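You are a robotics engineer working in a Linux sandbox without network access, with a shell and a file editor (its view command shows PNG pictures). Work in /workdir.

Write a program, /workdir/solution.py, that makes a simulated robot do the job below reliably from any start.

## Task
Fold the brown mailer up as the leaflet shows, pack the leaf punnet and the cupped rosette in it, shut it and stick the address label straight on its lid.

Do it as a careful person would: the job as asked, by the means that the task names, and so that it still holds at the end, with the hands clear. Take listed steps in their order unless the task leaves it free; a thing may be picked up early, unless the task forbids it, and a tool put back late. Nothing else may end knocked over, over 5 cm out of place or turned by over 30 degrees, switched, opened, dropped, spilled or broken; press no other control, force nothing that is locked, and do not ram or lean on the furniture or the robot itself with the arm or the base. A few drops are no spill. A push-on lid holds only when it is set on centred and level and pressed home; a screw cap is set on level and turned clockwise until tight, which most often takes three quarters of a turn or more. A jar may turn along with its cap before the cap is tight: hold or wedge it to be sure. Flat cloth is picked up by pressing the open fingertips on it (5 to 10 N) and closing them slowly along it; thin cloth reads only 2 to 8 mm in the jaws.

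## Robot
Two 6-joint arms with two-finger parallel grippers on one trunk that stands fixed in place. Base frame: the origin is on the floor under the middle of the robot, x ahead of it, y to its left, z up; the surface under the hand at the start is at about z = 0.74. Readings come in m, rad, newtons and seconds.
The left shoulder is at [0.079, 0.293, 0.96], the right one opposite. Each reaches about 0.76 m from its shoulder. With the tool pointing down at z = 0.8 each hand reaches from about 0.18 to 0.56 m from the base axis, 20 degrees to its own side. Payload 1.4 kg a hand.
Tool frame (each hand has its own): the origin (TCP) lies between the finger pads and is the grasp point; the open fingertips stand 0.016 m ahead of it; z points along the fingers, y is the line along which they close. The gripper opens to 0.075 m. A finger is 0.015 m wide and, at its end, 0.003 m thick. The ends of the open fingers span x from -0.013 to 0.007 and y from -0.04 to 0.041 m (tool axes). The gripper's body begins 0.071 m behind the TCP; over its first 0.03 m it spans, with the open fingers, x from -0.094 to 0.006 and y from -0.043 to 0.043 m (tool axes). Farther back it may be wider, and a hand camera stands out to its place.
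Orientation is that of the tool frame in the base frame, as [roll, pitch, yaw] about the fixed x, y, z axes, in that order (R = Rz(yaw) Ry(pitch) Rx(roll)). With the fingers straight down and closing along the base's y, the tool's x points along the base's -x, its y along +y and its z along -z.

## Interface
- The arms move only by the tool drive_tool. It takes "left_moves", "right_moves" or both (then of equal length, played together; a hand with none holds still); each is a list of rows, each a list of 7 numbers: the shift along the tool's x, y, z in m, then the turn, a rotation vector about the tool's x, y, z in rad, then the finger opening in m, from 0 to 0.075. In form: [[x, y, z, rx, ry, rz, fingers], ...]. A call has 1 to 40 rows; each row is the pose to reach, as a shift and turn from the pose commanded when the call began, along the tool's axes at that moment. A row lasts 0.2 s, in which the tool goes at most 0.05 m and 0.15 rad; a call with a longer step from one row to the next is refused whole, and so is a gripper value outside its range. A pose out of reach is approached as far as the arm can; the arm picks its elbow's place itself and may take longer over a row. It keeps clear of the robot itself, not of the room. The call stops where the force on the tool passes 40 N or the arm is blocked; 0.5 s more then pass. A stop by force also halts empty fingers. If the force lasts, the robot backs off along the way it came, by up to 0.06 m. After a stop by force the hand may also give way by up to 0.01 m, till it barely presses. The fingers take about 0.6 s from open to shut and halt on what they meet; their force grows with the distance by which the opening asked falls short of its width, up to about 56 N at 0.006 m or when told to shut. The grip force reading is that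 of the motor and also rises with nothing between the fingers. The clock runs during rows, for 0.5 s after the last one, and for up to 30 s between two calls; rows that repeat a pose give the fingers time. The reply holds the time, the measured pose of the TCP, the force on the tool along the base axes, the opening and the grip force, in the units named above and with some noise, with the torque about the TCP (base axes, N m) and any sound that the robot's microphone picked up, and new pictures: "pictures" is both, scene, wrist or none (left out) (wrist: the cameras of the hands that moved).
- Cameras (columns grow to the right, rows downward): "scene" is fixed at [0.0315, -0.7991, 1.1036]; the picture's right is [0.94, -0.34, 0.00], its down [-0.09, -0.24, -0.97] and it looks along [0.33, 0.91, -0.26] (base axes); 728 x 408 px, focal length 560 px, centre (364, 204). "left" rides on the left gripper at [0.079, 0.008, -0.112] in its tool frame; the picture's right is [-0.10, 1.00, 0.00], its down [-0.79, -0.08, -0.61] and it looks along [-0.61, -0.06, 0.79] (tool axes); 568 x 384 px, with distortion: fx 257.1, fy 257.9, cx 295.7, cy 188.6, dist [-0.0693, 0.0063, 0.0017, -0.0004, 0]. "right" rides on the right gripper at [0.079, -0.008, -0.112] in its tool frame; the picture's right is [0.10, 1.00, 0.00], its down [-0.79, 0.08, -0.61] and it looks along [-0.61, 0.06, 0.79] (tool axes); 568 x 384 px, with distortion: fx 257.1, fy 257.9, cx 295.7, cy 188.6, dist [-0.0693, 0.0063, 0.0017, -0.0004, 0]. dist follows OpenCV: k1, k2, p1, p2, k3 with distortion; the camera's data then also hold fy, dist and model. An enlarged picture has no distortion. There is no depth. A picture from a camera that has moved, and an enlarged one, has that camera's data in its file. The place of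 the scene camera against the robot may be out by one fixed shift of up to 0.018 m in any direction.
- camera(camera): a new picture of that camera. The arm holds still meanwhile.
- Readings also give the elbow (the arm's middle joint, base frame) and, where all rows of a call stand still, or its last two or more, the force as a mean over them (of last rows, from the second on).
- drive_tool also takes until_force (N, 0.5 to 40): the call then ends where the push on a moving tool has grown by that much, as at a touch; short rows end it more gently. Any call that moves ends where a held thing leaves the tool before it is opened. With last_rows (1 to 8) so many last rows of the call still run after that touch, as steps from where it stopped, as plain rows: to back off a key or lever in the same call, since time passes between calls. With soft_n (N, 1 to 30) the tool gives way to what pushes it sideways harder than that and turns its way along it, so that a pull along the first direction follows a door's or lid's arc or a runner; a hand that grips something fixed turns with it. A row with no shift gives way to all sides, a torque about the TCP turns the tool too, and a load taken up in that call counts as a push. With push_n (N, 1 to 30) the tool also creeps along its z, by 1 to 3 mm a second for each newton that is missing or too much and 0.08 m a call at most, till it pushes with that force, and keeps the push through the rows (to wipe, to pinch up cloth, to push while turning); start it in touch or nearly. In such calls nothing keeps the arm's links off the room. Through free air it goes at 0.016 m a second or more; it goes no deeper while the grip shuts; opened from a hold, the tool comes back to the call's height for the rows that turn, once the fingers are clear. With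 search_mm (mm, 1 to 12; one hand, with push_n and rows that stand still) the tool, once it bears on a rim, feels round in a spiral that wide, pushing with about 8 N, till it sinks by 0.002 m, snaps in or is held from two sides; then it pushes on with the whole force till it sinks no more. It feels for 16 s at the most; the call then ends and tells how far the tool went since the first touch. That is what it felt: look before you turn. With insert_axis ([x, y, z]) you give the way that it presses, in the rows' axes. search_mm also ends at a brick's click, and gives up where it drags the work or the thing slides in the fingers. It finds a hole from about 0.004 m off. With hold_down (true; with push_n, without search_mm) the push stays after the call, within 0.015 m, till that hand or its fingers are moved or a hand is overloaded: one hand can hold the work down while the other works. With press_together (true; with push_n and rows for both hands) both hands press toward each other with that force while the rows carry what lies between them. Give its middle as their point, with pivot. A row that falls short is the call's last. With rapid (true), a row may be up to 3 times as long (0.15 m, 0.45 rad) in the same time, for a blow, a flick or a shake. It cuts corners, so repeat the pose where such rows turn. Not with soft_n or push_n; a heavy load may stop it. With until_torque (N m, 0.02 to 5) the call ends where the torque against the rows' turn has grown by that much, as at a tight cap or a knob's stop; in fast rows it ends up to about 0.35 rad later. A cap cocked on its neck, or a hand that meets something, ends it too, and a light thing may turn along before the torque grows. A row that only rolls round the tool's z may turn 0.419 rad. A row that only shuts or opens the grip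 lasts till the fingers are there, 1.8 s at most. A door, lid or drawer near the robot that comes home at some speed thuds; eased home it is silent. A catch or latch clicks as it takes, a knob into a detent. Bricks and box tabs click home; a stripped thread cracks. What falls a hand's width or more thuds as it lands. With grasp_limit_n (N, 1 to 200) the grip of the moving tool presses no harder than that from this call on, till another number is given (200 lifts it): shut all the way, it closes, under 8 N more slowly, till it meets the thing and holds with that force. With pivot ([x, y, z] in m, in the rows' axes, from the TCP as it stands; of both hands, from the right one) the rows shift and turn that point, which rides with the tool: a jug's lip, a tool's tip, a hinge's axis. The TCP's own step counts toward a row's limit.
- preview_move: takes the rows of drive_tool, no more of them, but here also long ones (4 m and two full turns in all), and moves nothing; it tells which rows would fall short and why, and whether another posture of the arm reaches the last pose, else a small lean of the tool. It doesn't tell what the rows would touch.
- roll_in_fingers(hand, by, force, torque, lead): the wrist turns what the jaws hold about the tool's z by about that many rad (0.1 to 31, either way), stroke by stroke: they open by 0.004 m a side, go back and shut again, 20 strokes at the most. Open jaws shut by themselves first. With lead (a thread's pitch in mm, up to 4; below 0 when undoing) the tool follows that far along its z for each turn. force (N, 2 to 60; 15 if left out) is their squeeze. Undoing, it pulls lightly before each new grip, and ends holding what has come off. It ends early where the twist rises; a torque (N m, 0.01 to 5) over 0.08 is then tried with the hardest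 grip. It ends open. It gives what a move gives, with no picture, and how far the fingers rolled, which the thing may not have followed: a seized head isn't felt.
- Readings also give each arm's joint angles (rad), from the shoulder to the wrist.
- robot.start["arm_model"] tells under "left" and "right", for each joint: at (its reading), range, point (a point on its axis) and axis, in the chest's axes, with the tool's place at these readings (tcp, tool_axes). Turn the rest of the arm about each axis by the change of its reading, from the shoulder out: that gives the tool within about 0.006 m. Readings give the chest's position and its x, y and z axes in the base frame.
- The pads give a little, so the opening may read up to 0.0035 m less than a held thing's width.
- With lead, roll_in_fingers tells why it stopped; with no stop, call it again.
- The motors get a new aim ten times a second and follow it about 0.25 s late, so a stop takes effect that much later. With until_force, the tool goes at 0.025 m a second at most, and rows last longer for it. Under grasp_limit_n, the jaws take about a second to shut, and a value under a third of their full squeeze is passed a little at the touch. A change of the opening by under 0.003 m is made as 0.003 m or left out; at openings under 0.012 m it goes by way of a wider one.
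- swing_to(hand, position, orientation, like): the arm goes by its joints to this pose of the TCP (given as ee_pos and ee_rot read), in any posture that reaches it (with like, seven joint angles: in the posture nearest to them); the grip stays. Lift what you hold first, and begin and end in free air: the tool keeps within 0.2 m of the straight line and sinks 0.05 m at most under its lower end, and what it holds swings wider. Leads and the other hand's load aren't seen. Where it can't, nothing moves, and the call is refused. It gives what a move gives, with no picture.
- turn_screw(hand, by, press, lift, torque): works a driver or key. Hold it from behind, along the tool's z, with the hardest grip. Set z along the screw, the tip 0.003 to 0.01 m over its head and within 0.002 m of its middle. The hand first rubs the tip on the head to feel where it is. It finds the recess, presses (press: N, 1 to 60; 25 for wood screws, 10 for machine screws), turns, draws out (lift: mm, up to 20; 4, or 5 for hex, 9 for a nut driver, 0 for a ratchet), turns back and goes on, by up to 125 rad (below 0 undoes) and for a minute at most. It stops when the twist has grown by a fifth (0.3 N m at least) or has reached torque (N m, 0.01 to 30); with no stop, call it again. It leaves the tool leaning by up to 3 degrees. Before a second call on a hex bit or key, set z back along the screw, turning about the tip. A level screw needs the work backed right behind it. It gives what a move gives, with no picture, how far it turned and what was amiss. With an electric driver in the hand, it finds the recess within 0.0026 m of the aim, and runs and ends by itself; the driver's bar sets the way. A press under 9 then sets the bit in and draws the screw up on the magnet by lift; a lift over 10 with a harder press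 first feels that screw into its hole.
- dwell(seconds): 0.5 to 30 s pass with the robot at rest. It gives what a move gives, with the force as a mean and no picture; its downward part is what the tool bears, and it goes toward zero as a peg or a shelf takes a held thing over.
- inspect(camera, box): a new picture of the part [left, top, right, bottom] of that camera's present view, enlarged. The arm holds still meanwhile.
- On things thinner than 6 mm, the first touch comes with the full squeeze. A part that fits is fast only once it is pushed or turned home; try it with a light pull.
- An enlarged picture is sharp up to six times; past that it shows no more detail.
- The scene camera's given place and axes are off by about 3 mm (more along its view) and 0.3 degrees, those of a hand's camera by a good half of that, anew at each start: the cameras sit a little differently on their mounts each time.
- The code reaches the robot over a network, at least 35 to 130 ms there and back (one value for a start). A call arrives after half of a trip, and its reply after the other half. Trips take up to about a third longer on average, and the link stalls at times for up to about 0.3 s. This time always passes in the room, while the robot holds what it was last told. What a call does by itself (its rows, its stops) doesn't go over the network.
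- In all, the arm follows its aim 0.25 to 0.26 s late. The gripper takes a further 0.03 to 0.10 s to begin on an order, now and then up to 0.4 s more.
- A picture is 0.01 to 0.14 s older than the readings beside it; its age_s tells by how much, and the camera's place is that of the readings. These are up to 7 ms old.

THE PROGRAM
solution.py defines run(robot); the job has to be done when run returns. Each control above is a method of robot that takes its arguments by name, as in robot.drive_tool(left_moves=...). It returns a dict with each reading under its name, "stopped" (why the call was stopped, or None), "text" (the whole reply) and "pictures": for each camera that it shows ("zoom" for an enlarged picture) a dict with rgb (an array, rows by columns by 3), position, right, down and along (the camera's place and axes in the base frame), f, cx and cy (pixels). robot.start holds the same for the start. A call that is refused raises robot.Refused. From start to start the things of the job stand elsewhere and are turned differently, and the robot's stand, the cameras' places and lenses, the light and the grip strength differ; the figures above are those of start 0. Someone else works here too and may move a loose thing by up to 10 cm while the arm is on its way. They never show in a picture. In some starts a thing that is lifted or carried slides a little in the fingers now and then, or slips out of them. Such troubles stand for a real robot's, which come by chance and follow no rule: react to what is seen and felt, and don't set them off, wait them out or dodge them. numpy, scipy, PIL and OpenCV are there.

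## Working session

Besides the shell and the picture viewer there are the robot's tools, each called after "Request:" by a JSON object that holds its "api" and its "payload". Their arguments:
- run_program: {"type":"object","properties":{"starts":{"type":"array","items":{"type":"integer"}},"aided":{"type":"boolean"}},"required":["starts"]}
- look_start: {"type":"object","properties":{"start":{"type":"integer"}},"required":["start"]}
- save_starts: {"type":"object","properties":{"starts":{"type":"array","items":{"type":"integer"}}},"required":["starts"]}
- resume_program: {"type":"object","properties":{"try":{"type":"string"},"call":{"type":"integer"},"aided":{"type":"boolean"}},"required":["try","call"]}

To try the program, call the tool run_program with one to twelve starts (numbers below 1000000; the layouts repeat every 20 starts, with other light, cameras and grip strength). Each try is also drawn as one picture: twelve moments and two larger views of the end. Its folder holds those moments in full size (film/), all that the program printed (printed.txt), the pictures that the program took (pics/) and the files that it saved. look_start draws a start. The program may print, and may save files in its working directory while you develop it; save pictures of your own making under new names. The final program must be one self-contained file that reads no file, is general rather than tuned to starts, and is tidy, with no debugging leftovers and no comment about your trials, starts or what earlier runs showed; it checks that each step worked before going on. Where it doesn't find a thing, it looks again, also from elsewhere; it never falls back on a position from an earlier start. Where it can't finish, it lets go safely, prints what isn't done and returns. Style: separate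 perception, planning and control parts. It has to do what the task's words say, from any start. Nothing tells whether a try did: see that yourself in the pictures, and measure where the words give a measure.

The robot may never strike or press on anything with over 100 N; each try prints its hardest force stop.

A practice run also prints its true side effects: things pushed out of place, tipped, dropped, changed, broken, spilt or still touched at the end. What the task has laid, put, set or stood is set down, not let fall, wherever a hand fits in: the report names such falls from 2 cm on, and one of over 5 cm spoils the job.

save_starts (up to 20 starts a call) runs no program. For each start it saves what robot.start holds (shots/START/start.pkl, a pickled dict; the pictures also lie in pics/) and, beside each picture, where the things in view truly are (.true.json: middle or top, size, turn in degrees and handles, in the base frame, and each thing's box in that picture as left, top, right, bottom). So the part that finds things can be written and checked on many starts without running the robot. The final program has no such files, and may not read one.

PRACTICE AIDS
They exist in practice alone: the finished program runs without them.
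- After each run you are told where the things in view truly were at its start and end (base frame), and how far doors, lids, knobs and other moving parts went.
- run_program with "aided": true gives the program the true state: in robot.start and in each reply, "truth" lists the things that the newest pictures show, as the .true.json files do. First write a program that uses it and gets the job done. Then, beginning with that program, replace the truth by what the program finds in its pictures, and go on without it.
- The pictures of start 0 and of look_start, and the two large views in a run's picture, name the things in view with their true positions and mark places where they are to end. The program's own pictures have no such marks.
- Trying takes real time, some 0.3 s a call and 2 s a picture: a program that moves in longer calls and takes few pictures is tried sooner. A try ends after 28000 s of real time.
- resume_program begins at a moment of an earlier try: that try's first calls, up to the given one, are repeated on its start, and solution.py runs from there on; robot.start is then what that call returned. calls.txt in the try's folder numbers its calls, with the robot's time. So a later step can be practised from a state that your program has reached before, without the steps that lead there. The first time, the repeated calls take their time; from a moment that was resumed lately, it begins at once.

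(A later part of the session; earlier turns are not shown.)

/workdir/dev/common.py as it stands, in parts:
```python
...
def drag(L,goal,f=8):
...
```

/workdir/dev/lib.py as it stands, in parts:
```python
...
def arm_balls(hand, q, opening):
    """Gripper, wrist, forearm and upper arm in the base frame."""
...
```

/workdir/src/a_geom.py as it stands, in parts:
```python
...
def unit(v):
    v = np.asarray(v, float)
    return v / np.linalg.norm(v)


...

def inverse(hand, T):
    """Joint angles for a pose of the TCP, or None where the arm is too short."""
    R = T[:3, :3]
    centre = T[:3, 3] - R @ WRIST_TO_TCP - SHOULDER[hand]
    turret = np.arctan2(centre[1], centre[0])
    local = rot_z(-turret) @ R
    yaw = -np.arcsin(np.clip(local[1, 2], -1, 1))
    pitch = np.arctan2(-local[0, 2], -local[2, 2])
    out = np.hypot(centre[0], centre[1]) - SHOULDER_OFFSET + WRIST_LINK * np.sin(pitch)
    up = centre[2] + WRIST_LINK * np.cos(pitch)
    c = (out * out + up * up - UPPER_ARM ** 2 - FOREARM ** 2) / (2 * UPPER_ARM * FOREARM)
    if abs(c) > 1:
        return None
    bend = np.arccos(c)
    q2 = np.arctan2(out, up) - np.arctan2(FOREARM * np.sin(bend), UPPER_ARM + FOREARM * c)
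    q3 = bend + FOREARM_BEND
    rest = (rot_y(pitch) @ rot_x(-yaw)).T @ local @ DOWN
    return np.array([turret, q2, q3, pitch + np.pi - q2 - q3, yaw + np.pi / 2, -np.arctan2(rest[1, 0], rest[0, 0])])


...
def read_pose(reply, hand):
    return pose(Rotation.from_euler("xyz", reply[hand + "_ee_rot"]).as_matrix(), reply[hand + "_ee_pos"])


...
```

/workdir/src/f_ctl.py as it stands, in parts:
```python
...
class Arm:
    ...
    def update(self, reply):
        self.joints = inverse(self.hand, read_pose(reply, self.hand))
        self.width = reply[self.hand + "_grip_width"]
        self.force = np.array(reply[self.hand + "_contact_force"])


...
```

```bash
cd /workdir; cat dev/common.py dev/e11.py dev/spy.py
```

```text
def mask_hands(p,arms):
    p.free[:4]=p.free[-4:]=0; p.free[:,:4]=p.free[:,-4:]=0
SHORT={'front wall':'F','back wall':'B','lid':'L','tuck flap':'T'}
for _s in('left','right'):
    for _n,_k in(('outer wall','o'),('wall top','t'),('inner wall','i'),('front ear','fe'),('back ear','be'),('lid wing','w')): SHORT[_s+' '+_n]=_s[0]+_k
def status(robot,rig,tag,cam='scene',box=None):
    p=rig.look(cam,box); T=robot.truth; m=T.get('brown mailer')
    print(tag,f'#{robot.calls}',' '.join(f"{SHORT[n]}={t['now']:.0f}" for n,t in sorted(T.items()) if n in SHORT and abs(t['now'])>0.4),m and (m['centre'],m['yaw'],m['tilt']))
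    return p
def lean(yaw,toward=0.0,by=0.0):
    """blank-frame orientation: flare points along heading(yaw); body leans toward heading(toward)"""
    return from_rotvec(np.cross(Z,heading(toward*DEG))*by*DEG)@rot_z(yaw*DEG)@DOWN
def boxaround(robot,B,half=130,p=(0,0.03,0.04)):
    x,y=Picture(robot.start['pictures']['scene']).project(apply(B,p)) if 'scene' in robot.start['pictures'] else (0,0)
    return [x-half,y-half*0.56,x+half,y+half*0.56]
def angles(robot):
    T=robot.truth; return ' '.join(f"{SHORT[n]}={t['now']:.1f}" for n,t in sorted(T.items()) if n in SHORT and abs(t['now'])>0.25)
def where(robot):
    m=robot.truth.get('brown mailer'); return m and (m['centre'],m['yaw'],m['tilt'])
def st(robot,tag='',pictures='both'):
    robot.drive_tool(left_moves=[[0,0,0,0,0,0,RIG['left'].opening]],right_moves=[[0,0,0,0,0,0,RIG['right'].opening]],pictures=pictures)
    print(tag,f'#{robot.calls}',angles(robot),where(robot))
LONG={'front wall':'front','back wall':'back','lid':'lid','tuck flap':'tuck'}
for _s in('left','right'):
    for _n,_k in(('outer wall','outer'),('wall top','top'),('inner wall','inner'),('front ear','front ear'),('back ear','back ear'),('lid wing','wing')): LONG[_s+' '+_n]=_s+' '+_k
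TABLE=(shift([0.5,0,0.64]),(1,1,0.1))
class Lab:
    """experiments in the box frame (mm), with truth for the box state"""
    def __init__(s,robot,rig,M,things): s.robot,s.rig,s.M,s.things=robot,rig,M,things
    def P(s,R,p,pt=TIP): return s.M.pose@tip_pose(R,np.array(p,float)*MM,pt)
    def F(s,f): return np.array(f,float)@s.M.pose[:3,:3].T
    def loc(s,h,pt=TIP): return (apply(inv(s.M.pose)@s.rig[h].tool(),pt)*1000).round(1)
    def force(s,h): return (s.rig[h].force@s.M.pose[:3,:3]).round(1)
    def room(s,h,g=None):
        o=s.rig['left' if h=='right' else 'right']
        return Room(h,{'table':TABLE,'plinth':PLINTH}|s.things|s.M.boxes(),arm_balls(o.hand,inverse(o.hand,o.tool()),o.width),s.rig[h].width if g is None else g)
    def go(s,h,T,g=None):
        a=s.rig[h]; g=a.opening if g is None else g; q=inverse(h,T); assert a.margin(T)>0,('margin',a.margin(T),q)
        way=s.room(h,max(g,a.width)).way(inverse(h,a.goal),q)
        s.rig.play({h:s.rig.eased(h,s.rig.swing(h,[forward(h,q) for q in way]))},{h:g},{h:[0,0,0]})
    def path(s,h,Ts,speed=0.04,g=None,f=None,ease=True,**o):
        rows=s.rig.line(h,Ts,speed); rows=s.rig.eased(h,rows) if ease else rows
        return s.rig.play({h:rows},None if g is None else {h:g},None if f is None else {h:s.F(f)},**o)
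    def hold(s,h,R,p,g,f=16):
        s.go(h,s.P(R,[p[0],p[1],35]),g); s.path(h,[s.P(R,[p[0],p[1],2])])
        s.rig.play({h:[s.rig[h].goal]*5},None,{h:[[0,0,-f*k] for k in (.2,.45,.7,1,1)]})
    def unhold(s,h,up=40):
        a=s.rig[h]; s.rig.play({h:[a.goal]*3+s.rig.line(h,[shift([0,0,up*MM])@a.goal],0.06)},None,{h:[a.push*.6,a.push*.3,[0,0,0]]})
    def see(s,tag='',pictures='both',move=True):
        r=s.robot; r.drive_tool(**{h+'_moves':[[0,0,0,0,0,0,s.rig[h].opening]] for h in HANDS},pictures=pictures); s.take(move); print(tag,f'#{r.calls}',angles(r),(s.M.pose[:2,3]*1000).round(1),round(np.arctan2(s.M.pose[1,0],s.M.pose[0,0])/DEG,1),(where(r) or [0,0,'?'])[2])
    def take(s,move=True):
        T=s.robot.truth
        for n,t in T.items():
            if n in LONG: s.M.angles[LONG[n]]=t['now']*DEG
        if move and 'brown mailer' in T and T['brown mailer']['tilt']<2:
            m=T['brown mailer']; yaw=m['yaw']*DEG; yaw+=np.pi*(np.sin(yaw)>0); new=pose(rot_z(yaw),[*m['centre'][:2],0.7415])
            Q=Mailer(np.eye(4),s.M.angles).poses(); A=[np.zeros(3)]; Bs=[m['centre']]
            for n,t in T.items():
                if n in LONG and PANELS[LONG[n]].parent=='base' or n in LONG and all(abs(s.M.angles[x])<0.02 for x in lineage_of(LONG[n])):
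                    k=LONG[n]; p=PANELS[k].crease+[0,(-0.081 if 'front' in k else 0.081) if 'ear' in k else 0.159 if 'wing' in k else 0,0]
                    A.append(apply(Q[k],p)); Bs.append(t['pivot'])
            A=np.array(A); Bs=np.array(Bs)
            r=least_squares(lambda x:np.r_[(A@rot_z(x[2]).T+[x[0],x[1],0]-Bs)[:,:2].ravel(),0.06*(x[2]-yaw)],[*m['centre'][:2],yaw]).x
            s.M.pose=pose(rot_z(r[2]),[r[0],r[1],0.7415])
    def save(s,name): checkpoint(s.robot,name,s.rig,s.M,s.things)
def lab(robot):
    robot,rig,M,things=restore(robot); return Lab(robot,rig,M,things)
def FT(g,sign): return TIP+[0,sign*(g/2+0.0012),0]
def about(p,axis,a):
    R=from_rotvec(unit(axis)*a*DEG); p=np.array(p,float)*MM; return pose(R,p-R@p)
def check(L,h,Ts,g,tag=''):
    room=L.room(h,g); names=room.blocks.names+['other']; qs=[inverse(h,T) for T in Ts]
    if any(q is None for q in qs): print(tag,'UNREACHABLE'); return
    G=np.array([room.gaps(q) for q in qs]).min(0)
    print(tag,'margin %.2f'%min(L.rig[h].margin(T) for T in Ts),{n:int(x*1000) for n,x in zip(names,G) if x<0.015 and n not in PANELS and n!='table'})

PICS='wrist'
class Stroke:
    """stations: (T, push, mailer) in base frame"""
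    def __init__(s,h,g,pt): s.h,s.g,s.pt,s.rows=h,g,pt,[]
    def add(s,T,f,M,cut=False,g=None): s.rows.append((T,np.array(f,float),M,cut,s.g if g is None else g))
    def sample(s,n=8): return [s.rows[int(k)] for k in np.linspace(0,len(s.rows)-1,n)]
    def balls(s): return np.vstack([arm_balls(s.h,inverse(s.h,r[0]),r[4]) for r in s.sample()])
def report(L,S,skip=()):
    out={}; m=9
    for T,f,M,_,g in S.sample(14):
        q=inverse(S.h,T); m=min(m,L.rig[S.h].margin(T))
        if q is None: continue
        b=arm_balls(S.h,q,g); B=Blocks({'plinth':PLINTH}|L.things|M.boxes())
        for n,x in zip(B.names,B.gaps(b)): out[n]=min(out.get(n,1),x)
        far=np.linalg.norm(b[:,:3]-apply(T,S.pt),axis=1)>0.05; out['table']=min(out.get('table',1),(b[far,2]-b[far,3]).min()-0.74)
    print(' stroke margin %.2f'%m,{n:int(x*1000) for n,x in out.items() if x<0.01 and n not in skip})
def find_hold(L,h,strokes,spots,on,verbose=True):
    W=np.vstack([S.balls() for S in strokes]); boxes={'plinth':PLINTH}|L.things; B0=L.M.poses()
    for j,S in enumerate(strokes):
        for k,r in enumerate(S.sample(9)):
            Q=r[2].poses()
            for n,b in r[2].boxes().items():
                if b[0][2,3]+np.abs(b[0][2,:3])@b[1]>0.75: boxes[f'{n}{j}.{k}']=b
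    Bl=Blocks(boxes); best=[]
    for u,v in spots:
        for yaw in range(-90,270,30):
            for toward,by,g in [(yaw,0,0.065),(yaw,15,0.065),(yaw,30,0.065),(yaw+180,20,0.065),(yaw+180,40,0.065),(yaw+180,55,0.065),(yaw,0,0),(yaw,25,0),(yaw+180,25,0),(yaw+180,50,0)]+[(yaw+d,b,0) for d in (90,-90,135,-135) for b in (25,45)]:
                R=lean(yaw,toward,by); T=L.P(R,[u,v,2]); m=L.rig[h].margin(T)
                if m<0.25: continue
                tips=np.array([u,v,0])+np.outer([1,-1],R[:,1]*g*500)
                if not all(on[0]<=t[0]<=on[1] and on[2]<=t[1]<=on[3] for t in tips): continue
                b=arm_balls(h,inverse(h,T),g); far=np.linalg.norm(b[:,:3]-apply(T,TIP),axis=1)>0.06
                g1=Bl.gaps(b).min(); g3=(b[far,2]-b[far,3]).min()-0.74
                if min(g1,g3)<0: continue
                g2=gap_between(b,W)
                best.append((min(g1*2,g2,g3*2,0.04)-by*0.0001+g*0.2,(u,v),yaw,toward,by,g,int(g1*1000),int(g2*1000),round(m,2)))
    best.sort(key=lambda b:-b[0]); b=best[0]
    if verbose: print(' hold',b[1:])
    return lean(*b[2:5]),b[1],b[5]
def run_stroke(L,S,up=25,start=True):
    rig=L.rig; h=S.h; T0=S.rows[0][0]
    if start: L.go(h,T0@shift([0,0,-up*MM]),S.rows[0][4]); L.path(h,[T0],0.03)
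    rows=[]
    for k,r in enumerate(S.rows):
        rows.append(r)
        if r[3] or k==len(S.rows)-1:
            rig.play({h:[x[0] for x in rows]},{h:[x[4] for x in rows]},{h:[x[1] for x in rows]},**({'pictures':PICS} if r[3]==2 else {})); rows=[]
            print('  ',L.loc(h,S.pt),(apply(inv(L.M.pose)@r[0],S.pt)*1000).round(0),L.force(h),*((angles(L.robot),where(L.robot)) if r[3]==2 else ()))
def back_off(L,h,d=40,way=None):
    a=L.rig[h]; T=a.goal; E=T@shift([0,0,-d*MM]) if way is None else shift(L.F(way)*MM)@T
    L.rig.play({h:[T]*2+L.rig.line(h,[E],0.04)},None,{h:[a.push*.5,a.push*0]})
def edge_lift(L,h,R,p,inward,hinge,axis,top,name,follow=0.0,C=5,Q=2.0,g=0.075,gap=6,cuts=()):
    inward=np.array(inward,float); p=np.array([p[0],p[1],-1.5]); sign=-np.sign(R[:,1]@inward); pt=FT(g,sign)
    S=Stroke(h,g,pt); P=lambda q:L.P(R,q,pt); M=L.M
    S.add(P(p-gap*inward+[0,0,4]),[0,0,0],M)
    for k,f in enumerate((1,2,2.5,2.5)): S.add(P(p-gap*inward),[0,0,-f],M,k==3)
    for j,k in enumerate(np.minimum(np.arange(1,9)/6,1)): S.add(P(p-gap*inward*(1-k)),L.F(C*k*inward-Z*(2.5-k)),M,j==7)
    r=np.linalg.norm(np.cross(unit(axis),p-hinge)); a=0; cuts=[*cuts,top]
    while a<top:
        a=min(top,a+min(1.5+a*r/57*0.25,6)/r*57.3); A=about(hinge,axis,a); q=apply(A,p*MM); t=unit(np.cross(axis,q-np.array(hinge)*MM)); cut=a>=cuts[0]
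        if cut: cuts.pop(0)
        S.add(L.P(from_rotvec(unit(axis)*a*DEG*follow)@R,q/MM,pt),L.F(C*A[:3,:3]@inward+t*Q*min(1,a/10)),M.folded({name:a*DEG}),2*cut)
    return S
BASE_SPOTS=[(u,v) for u in (-45,-20,0,20,45) for v in (-25,0,25)]; ON_BASE=(-70,70,-40,40)
def mix(A,B,t): return A@from_rotvec(np.clip(t,0,1)*to_rotvec(A.T@B))
def drive(L,h,R0,R1,p,inward,hinge,axis,top,name,C=3.5,Q=1.0,g=0.0,gap=7,cuts=(),deep=22,swap=(40,70)):
    """edge drive that slips behind the panel"""
    inward=unit(inward); p=np.array([p[0],p[1],-1.5]); hinge=np.array(hinge,float); pt=TIP
    if g: pt=FT(g,-np.sign(R0[:,1]@inward))
    S=Stroke(h,g,pt); P=lambda q:L.P(R0,q,pt); M=L.M
    S.add(P(p-gap*inward+[0,0,4]),[0,0,0],M)
    for k,f in enumerate((.7,1.4,2,2)): S.add(P(p-gap*inward),[0,0,-f],M,k==3)
    for j,k in enumerate(np.minimum(np.arange(1,9)/6,1)): S.add(P(p-gap*inward*(1-k)),L.F(C*k*inward-Z*(2-k)),M,j==7)
    radial=np.cross(np.cross(unit(axis),p-hinge),unit(axis)); r=np.linalg.norm(radial); a=0; cuts=[*cuts,top]
    while a<top:
        a=min(top,a+min(1.5+a*r/57*0.25,8)/r*57.3); A=about(hinge,axis,a); k=np.clip((a-swap[0])/(swap[1]-swap[0]),0,1)
        q=apply(A,(p-radial/r*deep*k)*MM); t=unit(np.cross(axis,q-hinge*MM)); cut=a>=cuts[0]
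        if cut: cuts.pop(0)
        S.add(L.P(mix(R0,R1,(a-10)/(swap[1]-10)),q/MM,pt),L.F(C*(1-k)*A[:3,:3]@inward+t*Q*min(1,a/10)),M.folded({name:a*DEG}),2*cut)
    return S
DRAG_SPOTS=[(s*u,v) for s in (1,-1) for u,v in ((50,0),(115,0),(180,0),(40,160),(50,-80))]
def flat_pose(x,y,yaw): return pose(rot_z(yaw*DEG),[x,y,.7415])
def find_drag(L,goal):
    B=L.M.pose; way=[blend(B,goal,t,np.zeros(3)) for t in (0,.5,1)]; Bl=[Blocks({'plinth':PLINTH}|L.things|raised(Mailer(W,L.M.angles))) for W in way]; opts={}
    for h in HANDS:
        s=1 if h=='right' else -1; opts[h]=[]
        for u,v in DRAG_SPOTS:
            if u*s<0 or (v>50 and L.M.angles['back']>0.1) or (v<-50 and L.M.angles['front']>0.1): continue
            best=None
            for yaw in (-60,-20,20,60,100):
                for toward,by in ((0,0),(180,20),(-90,20),(0,20)):
                    R=lean(s*yaw,s*toward,by); Ts=[tip_pose(R,apply(W,np.array([u,v,2])*MM)) for W in way]
                    m=min(L.rig[h].margin(T) for T in Ts)
                    if m<0.2: continue
                    b=[arm_balls(h,inverse(h,T),0) for T in Ts]; g=min(x.gaps(y).min() for x,y in zip(Bl,b))
                    opts[h].append((min(g,0.03)+0.01*min(m,.5)-by*1e-4,(u,v),R,b))
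        opts[h]=sorted(opts[h],key=lambda o:-o[0])
        opts[h]=[o for k,o in enumerate(opts[h]) if sum(p[1]==o[1] for p in opts[h][:k])<3]
    best=max(((min(a[0],b[0],min(gap_between(x,y) for x,y in zip(a[3],b[3]))-0.01)+0.03*min(np.hypot(*np.subtract(a[1],b[1]))/230,1),a,b) for a in opts['left'] for b in opts['right']),key=lambda x:x[0])
    print(' drag',round(best[0],3),best[1][1],best[2][1]); return dict(zip(HANDS,(best[1][1:3],best[2][1:3])))
def drag(L,goal,f=8):
    rig=L.rig; B=L.M.pose; G=find_drag(L,goal); P=lambda h,W,w:tip_pose(G[h][1],apply(W,np.array([*G[h][0],w])*MM))
    for h in HANDS: L.go(h,P(h,B,30),0.0)
    rig.play({h:rig.eased(h,rig.line(h,[P(h,B,3)],0.04)) for h in HANDS})
    rig.play({h:[P(h,B,1.5)]*3 for h in HANDS},None,{h:[[0,0,-f*k] for k in (.4,.8,1)] for h in HANDS})
    d={h:apply(P(h,goal,0),TIP)-apply(P(h,B,0),TIP) for h in HANDS}; n=int(max(np.linalg.norm(x) for x in d.values())/0.008)+3
    rig.play({h:[P(h,blend(B,goal,min(1,k/n),np.zeros(3)),1.5) for k in range(1,n+3)] for h in HANDS},None,{h:-f*Z+0.55*f*unit(d[h]) for h in HANDS})
    print(' lag',[(rig[h].lag()*1000).round(1) for h in HANDS],[rig[h].force for h in HANDS])
    now={h:tip_pose(G[h][1],[*rig[h].tip()[:2],0.743]) for h in HANDS}
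    rig.play({h:[now[h]]*3+[shift([0,0,z])@now[h] for z in (.004,.012,.03,.05,.06)] for h in HANDS},None,{h:[[0,0,-f],[0,0,-f/2],[0,0,0]] for h in HANDS})
def padR(trace,out,lam,tau):
    """flare along heading trace; pad plane leans by lam toward heading(out side); twist tau toward camera side (+) """
    o=heading((trace+90)*DEG); o*=np.sign(o@heading(out*DEG)); R=from_rotvec(np.cross(Z,o)*lam*DEG)@rot_z(trace*DEG)@DOWN
    return R@rot_y(-tau*DEG)
def scoop(L,h,keys,p,inward,hinge,axis,name,gap=8,corner=-1):
    """keys: (angle,trace,lam,tau,C,Q,deep,g,n rows,cut)"""
    out=inward+180; inward=heading(inward*DEG); p=np.array([p[0],p[1],-1.2]); hinge=np.array(hinge,float); k0=np.array(keys[0][:8],float)
    R0=padR(k0[1],out,k0[2],k0[3]); PT=lambda g:TIP+[corner*0.0052,-np.sign(R0[:,1]@inward)*g/2*MM,0]; pt=PT(k0[7])
    S=Stroke(h,k0[7]*MM,pt); P=lambda q:L.P(R0,q,pt); M=L.M
    S.add(P(p-gap*inward+[0,0,4]),[0,0,0],M)
    for k,f in enumerate((.7,1.4,2,2)): S.add(P(p-gap*inward),[0,0,-f],M,k==3)
    for j,k in enumerate(np.minimum(np.arange(1,9)/6,1)): S.add(P(p-gap*inward*(1-k)),L.F(k0[4]*k*inward-Z*(2-k)),M,j==7)
    radial=np.cross(np.cross(unit(axis),p-hinge),unit(axis))
    for key in keys[1:]:
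        k1=np.array(key[:8],float)
        for j in range(1,key[8]+1):
            a,tr,lam,tau,C,Q,deep,g=k0+(k1-k0)*j/key[8]; A=about(hinge,axis,a); q=apply(A,(p+inward*deep)*MM); t=unit(np.cross(axis,q-hinge*MM))
            S.add(L.P(padR(tr,out,lam,tau),q/MM,PT(g)),L.F(C*A[:3,:3]@inward+t*Q),M.folded({name:a*DEG}),key[9]*(j==key[8]),g*MM)
        k0=k1
    return S
def sweepk(L,h,name,keys,g=0.0,pt=TIP):
    """keys: (angle,R,(u,v,w) on the flat panel,Q,n,cut)"""
    S=Stroke(h,g,pt)
    for k0,k1 in zip(keys[:1]+keys[:-1],keys):
        for j in range(1,k1[4]+1):
            t=j/k1[4]; a,p,Q=[(1-t)*np.array(k0[i],float)+t*np.array(k1[i],float) for i in (0,2,3)]
            M=L.M.folded({name:a*DEG}); T=M.poses()[name]; S.add(tip_pose(L.M.pose[:3,:3]@mix(k0[1],k1[1],t),apply(T,p*MM),pt),T[:3,2]*Q,M,k1[5]*(j==k1[4]))
    return S
def raised(M): return {n:b for n,b in M.boxes().items() if b[0][2,3]+np.abs(b[0][2,:3])@b[1]>0.75}
def sweep(L,h,R,name,p,A,g=0.0,Q=1.0,cuts=(),back=None,step=10,pt=TIP,R1=None,hold=2,also={}):
    """tip follows the point p (flat coords, w<0 behind) of panel `name` through the angles A"""
    S=Stroke(h,g,pt); cuts=list(cuts); P=PANELS[name]; r=abs((np.array(p)*MM-P.crease)@P.outward); n=int((A[1]-A[0])*DEG*r/(step*MM))+1
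    def add(a,Q,cut,k):
        M=L.M.folded({name:a*DEG}|also); T=M.poses()[name]; S.add(tip_pose(L.M.pose[:3,:3]@(R if R1 is None else mix(R,R1,k)),apply(T,np.array(p)*MM),pt),T[:3,2]*Q,M,cut)
    for k in np.linspace(0,1,n+1):
        a=A[0]+k*(A[1]-A[0]); cut=bool(cuts) and a>=cuts[0]
        if cut: cuts.pop(0)
        add(a,Q*min(1,k*4),2*cut,k)
    for j in range(hold): add(A[1],Q,2*(j==hold-1),1)
    if back is not None:
        for a in np.linspace(A[1],back,int(n*(A[1]-back)/(A[1]-A[0])/1.5)+2)[1:]: add(a,0,0,(a-A[0])/(A[1]-A[0]))
    return S
def enter(L,S,way,speed=0.04):
    T=S.rows[0][0]; L.go(S.h,shift(L.F(way)*MM)@T,S.rows[0][4]); L.path(S.h,[T],speed,ease=False); run_stroke(L,S,start=False)
def park(L,h):
    s=1 if h=='right' else -1; L.go(h,tip_pose(rot_z(s*0.3)@DOWN,[0.28,-s*0.33,0.93]))

def lineage_of(n):
    n=PANELS[n].parent; return [] if n is None else [n]+lineage_of(n)
PICS='both'
def backfold(L):
    R0,R1=lean(50,0,35),lean(25,10,25); A=(98,168,-6); B=(55,100,-3)
    S=sweepk(L,'right','back',[(20,R0,A,0,1,0),(100,R0,A,1.5,16,0),(125,R1,(85,155,-4),1.5,6,0),(140,R1,B,3,7,0),(165,R1,B,8,6,0),(165,R1,B,8,2,2),(140,R1,B,2,5,0),(125,R1,(85,155,-4),1,6,0),(100,R0,A,0,5,0),(62,R0,A,0,8,0)]); report(L,S)
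    return S
def front(L):
    S=scoop(L,'right',[(0,170,10,0,6.5,0,0,75),(8,170,10,0,6.5,2,0,75,5,2),(8,172,12,28,6.5,2,0,75,8,0),(8,200,22,28,6,2,0,75,7,2),(30,200,25,28,4,3.5,2,75,6,2),(65,195,25,28,1,3,14,75,7,0),(115,190,20,28,0,3.5,20,60,7,2),(75,190,20,25,0,1,20,65,5,0),(40,190,22,25,0,0,14,70,5,0)],(45,-112.9),90,(0,-49,0),-X,'front'); report(L,S)
    return S
def frontfold(L):
    R=lean(185,-70,25); A=(0,-96,-5)
    S=sweepk(L,'right','front',[(35,R,A,0,1,0),(110,R,A,3,8,0),(140,R,A,4,4,0),(175,R,A,10,6,0),(175,R,A,10,2,2),(140,R,A,2,5,0),(65,R,A,0,9,0)]); report(L,S)
    return S
def hold_front(L,S): return find_hold(L,'left',[S],[(u,v) for u in (-45,-25,0) for v in (0,15,30)],(-72,72,-10,42))
def hold_chain(L,*S): return find_hold(L,'left',S,[(-u,v) for u in (145,170,190) for v in (0,)],(-207,-132,-38,38))
def run(robot):
    L=lab(robot); robot,rig=L.robot,L.rig; h='right'; L.unhold('left')
    drag(L,flat_pose(.38,-.10,-90)); park(L,h); L.see('dragged')
    S=front(L); L.hold('left',*hold_front(L,S),24); L.see('held'); L.save('held')
    run_stroke(L,front(L)); back_off(L,h,way=(10,-15,55)); L.unhold('left'); L.see('released'); L.save('f1')
    L.hold('left',*hold_chain(L,backfold(L)),24); L.see('held')
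    enter(L,backfold(L),(45,0,10)); back_off(L,h,way=(55,10,20)); L.see('released'); L.save('b2')
    run_stroke(L,frontfold(L),up=40); back_off(L,h,50); L.see('released'); L.save('f2')

import pickle,base64,zlib
np.set_printoptions(precision=2,suppress=True,linewidth=170)
class Spy:
    def __init__(s,robot,calls=0): s._r=robot; s.calls=calls; s.start=robot.start; s.Refused=robot.Refused; s.truth={}
    def __getattr__(s,n):
        f=getattr(s._r,n)
        def g(**k):
            r=f(**k); s.calls+=1
            if r.get('truth') and r.get('pictures'): s.truth={t['name'].replace('brown mailer ',''):t for t in r['truth']}
            if r.get('stopped') or 'short' in r['text']: print('  !!',s.calls,r.get('stopped'),[l[:200] for l in r['text'].split('\n') if 'short' in l])
            for l in r['text'].split('\n'):
                if 'sound' in l or 'click' in l or 'thud' in l or 'heard' in l: print('  ~~',s.calls,l[:150])
            return r
        return g
def _plain(o):
    if isinstance(o,Spy): return None
    if type(o).__module__==Spy.__module__: return ('@',type(o).__name__,{k:_plain(v) for k,v in o.__dict__.items() if k!='reply'})
    if isinstance(o,dict): return {k:_plain(v) for k,v in o.items()}
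    if isinstance(o,(list,tuple)): return type(o)(_plain(v) for v in o)
    return o
def _rich(o):
    if isinstance(o,tuple) and len(o)==3 and isinstance(o[0],str) and o[0]=='@':
        x=object.__new__(globals()[o[1]]); x.__dict__.update({k:_rich(v) for k,v in o[2].items()}); return x
    if isinstance(o,dict): return {k:_rich(v) for k,v in o.items()}
    if isinstance(o,(list,tuple)): return type(o)(_rich(v) for v in o)
    return o
def keep(name,o): open(name+'.pkz','wb').write(zlib.compress(pickle.dumps(_plain(o)),1))
def fetch(f): return _rich(pickle.loads(zlib.decompress(open(f,'rb').read())))
def checkpoint(robot,name,*o): keep('ck_'+name,(robot.calls,o)); print('checkpoint',name,'call',robot.calls)
def restore(robot):
    calls,o=_rich(pickle.loads(zlib.decompress(base64.b64decode(CHECKPOINT))))
    robot=Spy(robot,calls); rig=o[0]; rig.robot=robot; rig.reply=robot.start
    for a in rig.arms.values(): a.__dict__.setdefault('push',np.zeros(3))
    return (robot,)+tuple(o)
```

```bash
cd /workdir; cat src/d_flat.py dev/e3.py dev/off.py dev/pv.py dev/build.py
```

```text
# ======================================================================
# Perception: the flat blank, and the calibration of the arms against it
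# ======================================================================

CARD = 0.003
BLANK_HALF = MM * np.array([
    (0, 265), (48, 265), (54, 263.7), (61.4, 258.6), (66.2, 251), (67.6, 245), (67.6, 208), (72.7, 208),
    (72.7, 201.4), (126.3, 182.1), (126.3, 155.8), (117.6, 144.1), (106, 131.8), (98.7, 125.7), (90.6, 120.7),
    (81, 117.1), (72.5, 116.4), (72.3, 112.9), (79.8, 112.9), (80.5, 110.2), (100.3, 109.3), (125.1, 94.6),
    (125.1, 56.9), (121.3, 53.3), (125, 50.6), (147.6, 50.6), (147.6, 46.5), (214.6, 43.7), (214.6, 10),
    (217, 5), (217, 0), (217, -5), (214.6, -10), (214.6, -43.7), (147.6, -46.5), (147.6, -50.6), (125, -50.6),
    (121.3, -53.3), (125.1, -56.9), (125.1, -94.6), (100.3, -109.3), (80.5, -110.2), (79.8, -112.9),
    (11.5, -112.9), (8, -104), (0, -101)])
SLOT = MM * np.array([(74, 11.3), (74, -11.3), (79.3, -11.3), (79.3, 11.3), (74, 11.3)])


def outline_samples(step=0.003):
    """Points along the upper edges of the flat blank, and their outward normals."""
    points, normals = [], []
    for line in (BLANK_HALF, SLOT):
        for a, b in zip(line[:-1], line[1:]):
            length = np.linalg.norm(b - a)
            if length > 0.007:
                along = (b - a) / length
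                for s in np.linspace(0.002, length - 0.002, max(2, int(length / step))):
                    for side in (1, -1):
                        points.append(np.r_[(a + s * along) * [side, 1], CARD / 2])
                        normals.append([-side * along[1], along[0], 0])
    return np.array(points), np.array(normals)


OUTLINE, OUTLINE_NORMALS = outline_samples()


def search_blank(picture, table, count=4):
    """Likely poses of the flat blank, best first, by matching its outline all over the table."""
    cell, corner, size = 0.004, (-0.1, -0.6), (240, 300)
    view, valid = picture.level_view(picture.brightness(1.0), table + CARD, corner, size, cell)
    valid = cv2.erode(valid.astype(np.uint8), np.ones((3, 3), np.uint8))
    slope = np.stack([cv2.Sobel(view, cv2.CV_32F, 0, 1), cv2.Sobel(view, cv2.CV_32F, 1, 0)], -1) / 4
    slope *= (valid / np.maximum(np.linalg.norm(slope, axis=2), 0.15))[..., None]
    slope = cv2.GaussianBlur(slope, (0, 0), 1.3)
    reach, found = 72, []
    for yaw in np.arange(0, 360, 3) * DEG:
        R = rot_z(yaw)
        cells = np.round(OUTLINE @ R.T / cell).astype(int) + reach
        template = np.zeros((2 * reach + 1, 2 * reach + 1, 2), np.float32)
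        np.add.at(template, (cells[:, 0], cells[:, 1]), -(OUTLINE_NORMALS @ R.T)[:, :2])
        score = cv2.matchTemplate(slope, template, cv2.TM_CCORR)
        i, j = np.unravel_index(score.argmax(), score.shape)
        found.append((score[i, j], yaw, [corner[0] + (i + reach) * cell, corner[1] + (j + reach) * cell]))
    best = []
    for _, yaw, xy in sorted(found, key=lambda f: -f[0]):
        if all(abs(wrap(yaw - other)) > 5 * DEG for other, _ in best):
            best.append((yaw, xy))
    return [pose(rot_z(yaw), [*xy, table + CARD / 2]) for yaw, xy in best[:count]]


class OutlineFit:
    """The pose of the flat blank in a camera's frame, fitted to the edges of its picture."""

    def __init__(self, picture, start, reaches):
        image = picture.brightness(0.7)
        self.pose = start
        for reach in reaches:
            points = apply(self.pose, OUTLINE)
            at = picture.pixels(points)
            along = picture.pixels(apply(self.pose, OUTLINE + np.cross(OUTLINE_NORMALS, Z) * MM)) - at
            across = np.c_[-along[:, 1], along[:, 0]] / (np.linalg.norm(along, axis=1, keepdims=True) + 1e-9)
            outward = picture.pixels(apply(self.pose, OUTLINE + OUTLINE_NORMALS * MM)) - at
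            across *= np.sign((outward * across).sum(1, keepdims=True))
            offset, fall = steepest_fall(image, at, across, reach)
            visible = picture.sees(points)
            usable = visible & (fall > 0.04)
            slopes = np.stack([((picture.pixels(apply(twist(1e-4 * e), points)) - at) * across).sum(1) / 1e-4
                               for e in np.eye(6)], 1)
            step = np.zeros(6)
            for _ in range(5):
                weight = usable / (1 + ((offset - slopes @ step) / (0.2 * reach + 0.1)) ** 2)
                self.information = slopes.T @ (slopes * weight[:, None]) + np.diag([1e4] * 3 + [1e2] * 3)
                step = np.linalg.solve(self.information, slopes.T @ (weight * offset))
            self.pose = twist(step) @ self.pose
        self.matched = int((usable & (np.abs(offset - slopes @ step) < 1)).sum())
        self.share = self.matched / max(int(visible.sum()), 1)
        self.good = self.matched > 70 and self.share > 0.62


def steepest_fall(image, at, across, reach):
    """Offset and size of the steepest fall in brightness along short lines through the given pixels."""
    steps = np.arange(-reach - 1, reach + 1.01, 0.5)
    profile = sample(image, at[:, None] + steps[None, :, None] * across[:, None])
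    fall = profile[:, :-4] - profile[:, 4:]
    k, rows = np.clip(fall.argmax(1), 1, fall.shape[1] - 2), np.arange(len(at))
    a, b, c = fall[rows, k - 1], fall[rows, k], fall[rows, k + 1]
    return steps[k + 2] + 0.5 * np.clip(0.5 * (a - c) / np.minimum(a - 2 * b + c, -1e-6), -1, 1), b


def fit_blank(picture, guess, doubt):
    """Fit the blank near a guessed pose, when the camera's aim may be out by the angle `doubt`."""
    start = inv(picture.pose) @ guess
    if doubt > 0:
        image, best = picture.brightness(2.5), -np.inf
        points = apply(start, OUTLINE[::3])
        beside = apply(start, (OUTLINE + OUTLINE_NORMALS * MM)[::3])
        span = np.arange(-doubt, doubt + 1e-6, 0.8 * DEG)
        for roll in span[::2]:
            turns = [from_rotvec([a, b, roll]) for a in span for b in span]
            turned = points @ np.transpose(turns, (0, 2, 1))
            at = picture.pixels(turned)
            out = picture.pixels(beside @ np.transpose(turns, (0, 2, 1))) - at
            out *= 4 / (np.linalg.norm(out, axis=-1, keepdims=True) + 1e-9)
            fall = np.clip(sample(image, at - out) - sample(image, at + out), -0.1, 0.2)
            score = (fall * picture.sees(turned)).sum(1)
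            if score.max() > best:
                best, turn = score.max(), turns[score.argmax()]
        start = pose(turn, np.zeros(3)) @ start
    return OutlineFit(picture, start, (12, 10, 8, 6, 5, 4, 3, 3, 2, 2))


class Calibration:
    """How a hand truly lies, given its motors' readings."""

    PRIOR = np.r_[np.zeros(6), np.array([0.15, 0.11, 0.05, 0.09, 0.1, 0.06]) * DEG, 0.07 * DEG, 0.04 * DEG,
                  0.7 * DEG, np.zeros(6)]
    SPREAD = np.r_[np.full(6, 3 * DEG), np.full(6, 0.06 * DEG), 0.05 * DEG, 0.05 * DEG, 0.3 * DEG,
                   np.full(3, 1.2 * MM), np.full(3, 0.15 * DEG)]

    def __init__(self, hand, values=None):
        self.hand = hand
        self.values = self.PRIOR.copy() if values is None else values
        self.mount_error = twist(self.values[15:21])

    @property
    def sag(self):
        return np.r_[self.values[12], self.values[12:15], self.values[14], self.values[14]]

    def error(self, q, sense, weight=None):
        """True minus read joint angles: offsets, play against the last motion, and sag."""
        weight = gravity_torque(self.hand, q) if weight is None else weight
        return self.values[:6] - self.values[6:12] * sense + self.sag * weight

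    def tool(self, q, sense, weight=None):
        return forward(self.hand, q + self.error(q, sense, weight))


def calibrate(sightings, blank, table):
    """Fit both arms' calibrations and the pose of the flat blank to (picture, outline fit) pairs."""
    size = len(Calibration.PRIOR)
    floor = np.diag([0.3 * MM] * 3 + [0.06 * DEG] * 3) ** 2
    whiten = [np.linalg.inv(np.linalg.cholesky(np.linalg.inv(fit.information) + floor)) for _, fit in sightings]
    weights = [gravity_torque(p.hand, p.joints) for p, _ in sightings]

    def unpack(x):
        arms = {h: Calibration(h, Calibration.PRIOR + Calibration.SPREAD * x[k * size:(k + 1) * size])
                for k, h in enumerate(HANDS)}
        moved = pose(rot_z(0.1 * x[-1]) @ blank[:3, :3], [*(blank[:2, 3] + 0.05 * x[-4:-2]), table + CARD / 2 + 2 * MM * x[-2]])
        return arms, moved

    def residuals(x):
        arms, moved = unpack(x)
        out = [x]
        for (p, fit), W, weight in zip(sightings, whiten, weights):
            camera = arms[p.hand].tool(p.joints, p.sense, weight) @ arms[p.hand].mount_error @ p.mount
            r = W @ untwist(inv(camera) @ moved @ inv(fit.pose))
            out.append(r / (1 + r @ r / 40) ** 0.25)
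        return np.concatenate(out)

    return unpack(least_squares(residuals, np.zeros(2 * size + 4), max_nfev=15).x)


def mask_hands(p,arms):
    g=p.rgb.astype(np.float32); s=(g[...,0]-g[...,2])/(g[...,0]+g[...,2]+10); d=(cv2.GaussianBlur(s,(0,0),1.5)<0.08).astype(np.uint8)
    if p.hand and p.dist is not None:
        d[:130]=0; d[265:]=1; p.free=(cv2.dilate(d,np.ones((9,9)))==0).astype(np.float32)
    p.free[:4]=p.free[-4:]=0; p.free[:,:4]=p.free[:,-4:]=0

def survey(rig):
    table=0.74
    park={h:tip_pose(rot_z(s*0.3)@DOWN,[0.30,-s*0.27,0.93]) for h,s in (('left',-1),('right',1))}
    rig.play({h:rig.eased(h,rig.swing(h,[park[h]])) for h in HANDS},{h:OPEN for h in HANDS})
    sight=[]; blank=None; lags={h:[] for h in HANDS}
    for h,s in (('right',1),('left',-1)):
        arm=rig[h]
        T=tip_pose(rot_z(s*1.0)@rot_y(-0.2)@DOWN,[0.29,-s*0.16,0.94])
        rig.play({h:rig.eased(h,rig.swing(h,[T]))}); p=rig.look(h)
        fits=[fit_blank(p,B,0) for B in search_blank(p,table)]; f=max(fits,key=lambda f:f.matched)
        print(h,[(x.matched,round(x.share,2)) for x in fits])
        assert f.good
        sight.append((p,f))
        if blank is None:
            B=p.pose@f.pose; blank=pose(rot_z(np.arctan2(B[1,0],B[0,0])),[B[0,3],B[1,3],table+CARD/2])
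        cal,blank=calibrate(sight,blank,table); arm.calibration=cal[h]; arm.goal=arm.tool()
        for k,(yaw,tx,ty,u,v,w) in enumerate(((0.9,0,-0.3,0.12,-0.02,0.13),(1.5,0.3,-0.1,0.1,0.06,0.09),(1.7,-0.4,-0.5,0.07,0.05,0.1),(0.9,-0.5,-0.1,0.04,0.0,0.08),(0.1,-0.2,-0.4,0.02,-0.02,0.11),(0.1,0.5,-0.2,0.0,0.0,0.07),(0.7,0.35,-0.55,0.05,0.0,0.06),(1.0,0,0,0.1,0.0,0.07))):
            T=tip_pose(rot_z(s*yaw)@rot_y(ty)@rot_x(s*tx)@DOWN,apply(blank,[s*u,v,w]))
            if arm.margin(T)<0.05: print('skip',k); continue
            rig.play({h:rig.eased(h,rig.swing(h,[T]))}); p=rig.look(h)
            lags[h].append((arm.sense.copy(),arm.shortfall()))
            f=fit_blank(p,blank,(3.2 if k<2 else 1.6)*DEG); D=untwist(inv(p.pose)@blank@inv(f.pose))
            print(h,k,f.matched,round(f.share,2),'pred err',(D[:3]*1000).round(1),(D[3:]/DEG).round(2),'short',(arm.shortfall()*arm.sense/DEG).round(1))
            if f.good: sight.append((p,f))
            if k<3 or k==7: cal,blank=calibrate(sight,blank,table); arm.calibration=cal[h]; arm.goal=arm.calibration.tool(arm.aim,0)
        arm.friction+=np.median([a*b for a,b in lags[h]],0); print('friction',arm.friction/DEG)
        rig.play({h:rig.eased(h,rig.swing(h,[park[h]]))})
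    cal,blank=calibrate(sight,blank,table)
    for h in HANDS: rig[h].calibration=cal[h]; rig[h].goal=cal[h].tool(rig[h].aim,0); print(h,cal[h].values[:15]/DEG,cal[h].values[15:18]*1000)
    print('blank',blank[:3,3]*1000,np.arctan2(blank[1,0],blank[0,0])/DEG)
    return blank

def run(robot):
    robot=Spy(robot); rig=Rig(robot); blank=survey(rig)
    checkpoint(robot,'cal',rig,blank)
    h='right'; arm=rig[h]; cam=Picture(robot.start['pictures']['scene'])
    for which,g in (('y',0.075),('x',0.075),('x',0.0)):
        p=np.array([0.36,-0.36,0.93]); d=unit(cam.pose[:3,3]-p-[0,0,0.04]); z=unit(-Z+d*d[2])
        R=axes(z,np.cross(d,z)*-1 if which=='y' else d)
        if arm.margin(tip_pose(R,p))<0: R=R@rot_z(np.pi)
        rig.play({h:rig.eased(h,rig.swing(h,[tip_pose(R,p)]))},{h:g}); rig.settle(h)
        x,y=cam.project(p+[0,0,0.07]); z1=rig.look('scene',[x-150,y-85,x+150,y+85]); x,y=cam.project(p+[0,0,0.02]); z2=rig.look('scene',[x-62,y-35,x+62,y+35])
        keep(f'por_{which}{g}',(z1,z2,arm.tool(),rig.look(h)))
    rng=np.random.default_rng(0); R=rot_z(1.0)@rot_y(-0.3)@DOWN; p=apply(blank,[0.1,0,0.06])
    rig.play({h:rig.eased(h,rig.swing(h,[tip_pose(R,p)]))})
    for k in range(16):
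        d=unit(rng.normal(size=3))*(0.03,0.01,0.004,0.002)[k//4]; p=p+d*[1,1,0.6]
        rig.move(h,tip_pose(R,p),speed=0.04); a=arm.lag()*1000; n=robot.calls; rig.settle(h); print(a.round(1),(arm.lag()*1000).round(1),robot.calls-n,(arm.bias/DEG).round(1))
# offline: python3 off.py ck e  -> calls plan(L)
import sys,time; exec(open('lib.py').read()); exec(open('common.py').read())
def load(f):
    calls,(rig,M,things)=fetch(f); return Lab(None,rig,M,things)
if __name__=='__main__':
    exec(open(sys.argv[2]).read()); t=time.time(); plan(load(sys.argv[1])); print('%.1fs'%(time.time()-t))
exec(open('off.py').read().split("if __name__")[0])
import json,glob,os
from PIL import Image
def nominal_mount(rig,h,_c={}):
    if h not in _c:
        st=pickle.load(open('../shots/%d/start.pkl'%START,'rb')); _c[h]=inv(read_pose(st,h))@Picture(st['pictures'][h]).pose
    return _c[h]
START=1
def load_pic(f,rig,h=None):
    d=json.load(open(f[:-4]+'.json')); d['rgb']=np.array(Image.open(f).convert('RGB')); p=Picture(d); h=h or f[:-4].split('_')[-1]
    if h in HANDS:
        p.hand=h; p.mount=nominal_mount(rig,h); p.joints=inverse(h,p.pose@inv(p.mount)); c=rig[h].calibration; p.tool=c.tool(p.joints,0); p.pose=p.tool@c.mount_error@p.mount
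    return p
def draw_box(p,M,col=(0,255,0),im=None,only=None):
    im=np.ascontiguousarray(p.rgb[...,::-1]) if im is None else im; Q=M.poses()
    for n,P in PANELS.items():
        if only and n not in only: continue
        o=np.r_[P.outline,P.outline[:1]]; pts=np.concatenate([np.linspace(a,b,12) for a,b in zip(o[:-1],o[1:])]); c=apply(inv(p.pose)@Q[n],pts); x=p.pixels(c); ok=(c[:,2]>0.02)&(np.hypot(c[:,0],c[:,1])<1.8*c[:,2])
        for a,b,k in zip(x[:-1],x[1:],ok[:-1]&ok[1:]):
            if k: cv2.line(im,tuple((a*16).astype(int)),tuple((b*16).astype(int)),col,1,cv2.LINE_AA,4)
    return im
import sys,glob,base64
src=''.join(open(f).read() for f in sorted(glob.glob('/workdir/src/*.py')))+open('/workdir/dev/spy.py').read()
open('/workdir/dev/lib.py','w').write(src)
for a in sys.argv[1:]:
    src+=('\nCHECKPOINT=%r\n'%base64.b64encode(open(a,'rb').read()) if a.endswith('.pkz') else open(a).read())
if sys.argv[1:]: open('/workdir/solution.py','w').write(src); compile(src,'s','exec')
```

View /workdir/start0/pics/000_scene.png

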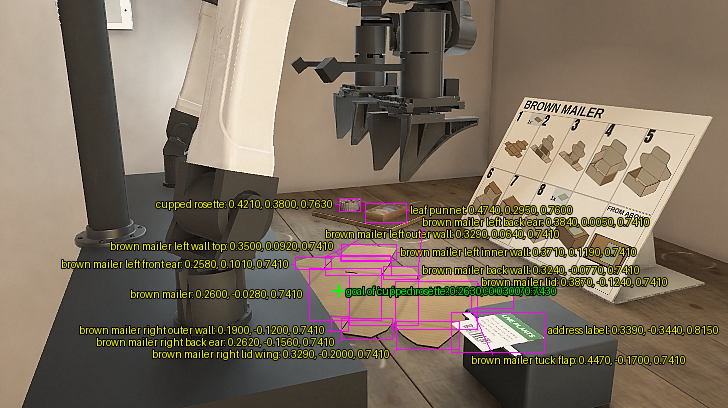

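```bash
cd /workdir; cat runs/028_start1/printed.txt | head -20; grep -n "lag" runs/02[67]_start1/printed.txt
python3 - <<'E'
import re
s=open('src/a_geom.py').read()
s=s.replace('''def inverse(hand, T):
    """Joint angles for a pose of the TCP, or None where the arm is too short."""''','''def inverse(hand, T, slack=0.0):
    """Joint angles for a pose of the TCP, or None where the arm is too short."""''')
s=s.replace('''    if abs(c) > 1:
        return None
    bend = np.arccos(c)''','''    if abs(c) > 1 + slack:
        return None
    c = min(max(c, -1.0), 1.0)
    bend = np.arccos(c)''')
open('src/a_geom.py','w').write(s)
s=open('src/f_ctl.py').read()
s=s.replace("inverse(self.hand, read_pose(reply, self.hand))","inverse(self.hand, read_pose(reply, self.hand), slack=np.inf)")
open('src/f_ctl.py','w').write(s)
s=open('dev/common.py').read()
s=s.replace("def drag(L,goal,f=8):","def drag(L,goal,f=13):").replace("-f*Z+0.55*f*unit(d[h])","-f*Z+0.42*f*unit(d[h])").replace("if m<0.2: continue\n                    b=[arm_balls(h,inverse(h,T),0)","if m<0.4: continue\n                    b=[arm_balls(h,inverse(h,T),0)")
open('dev/common.py','w').write(s)
E
python3 dev/build.py runs/027_start1/ck_held.pkz dev/common.py dev/e11.py
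```

```text
 drag 0.065 (-50, 0) (180, 0)
 lag [array([33.3, -8.7,  1.7]), array([ 8. , -4.1,  0.8])] [array([-4.6,  3.8,  1.9]), array([-5.2,  1.2,  9.2])]
Traceback (most recent call last):
  File "solution.py", line 1109, in run
    drag(L,flat_pose(.38,-.10,-90)); park(L,h); L.see('dragged')
                                     ~~~~^^^^^
  File "solution.py", line 1089, in park
    s=1 if h=='right' else -1; L.go(h,tip_pose(rot_z(s*0.3)@DOWN,[0.28,-s*0.33,0.93]))
                               ~~~~^^^^^^^^^^^^^^^^^^^^^^^^^^^^^^^^^^^^^^^^^^^^^^^^^^^
  File "solution.py", line 896, in go
    way=s.room(h,max(g,a.width)).way(inverse(h,a.goal),q)
        ~~~~~~^^^^^^^^^^^^^^^^^^
  File "solution.py", line 893, in room
    return Room(h,{'table':TABLE,'plinth':PLINTH}|s.things|s.M.boxes(),arm_balls(o.hand,inverse(o.hand,o.tool()),o.width),s.rig[h].width if g is None else g)
                                                                                                       ~~~~~~^^
  File "solution.py", line 647, in tool
runs/026_start1/printed.txt:5: lag [array([ 29.8, -16. ,   2.4]), array([ 1.7, -4. ,  0.5])] [array([-3.2,  2.2,  0.8]), array([-6.9, -0.8,  9.6])]
```

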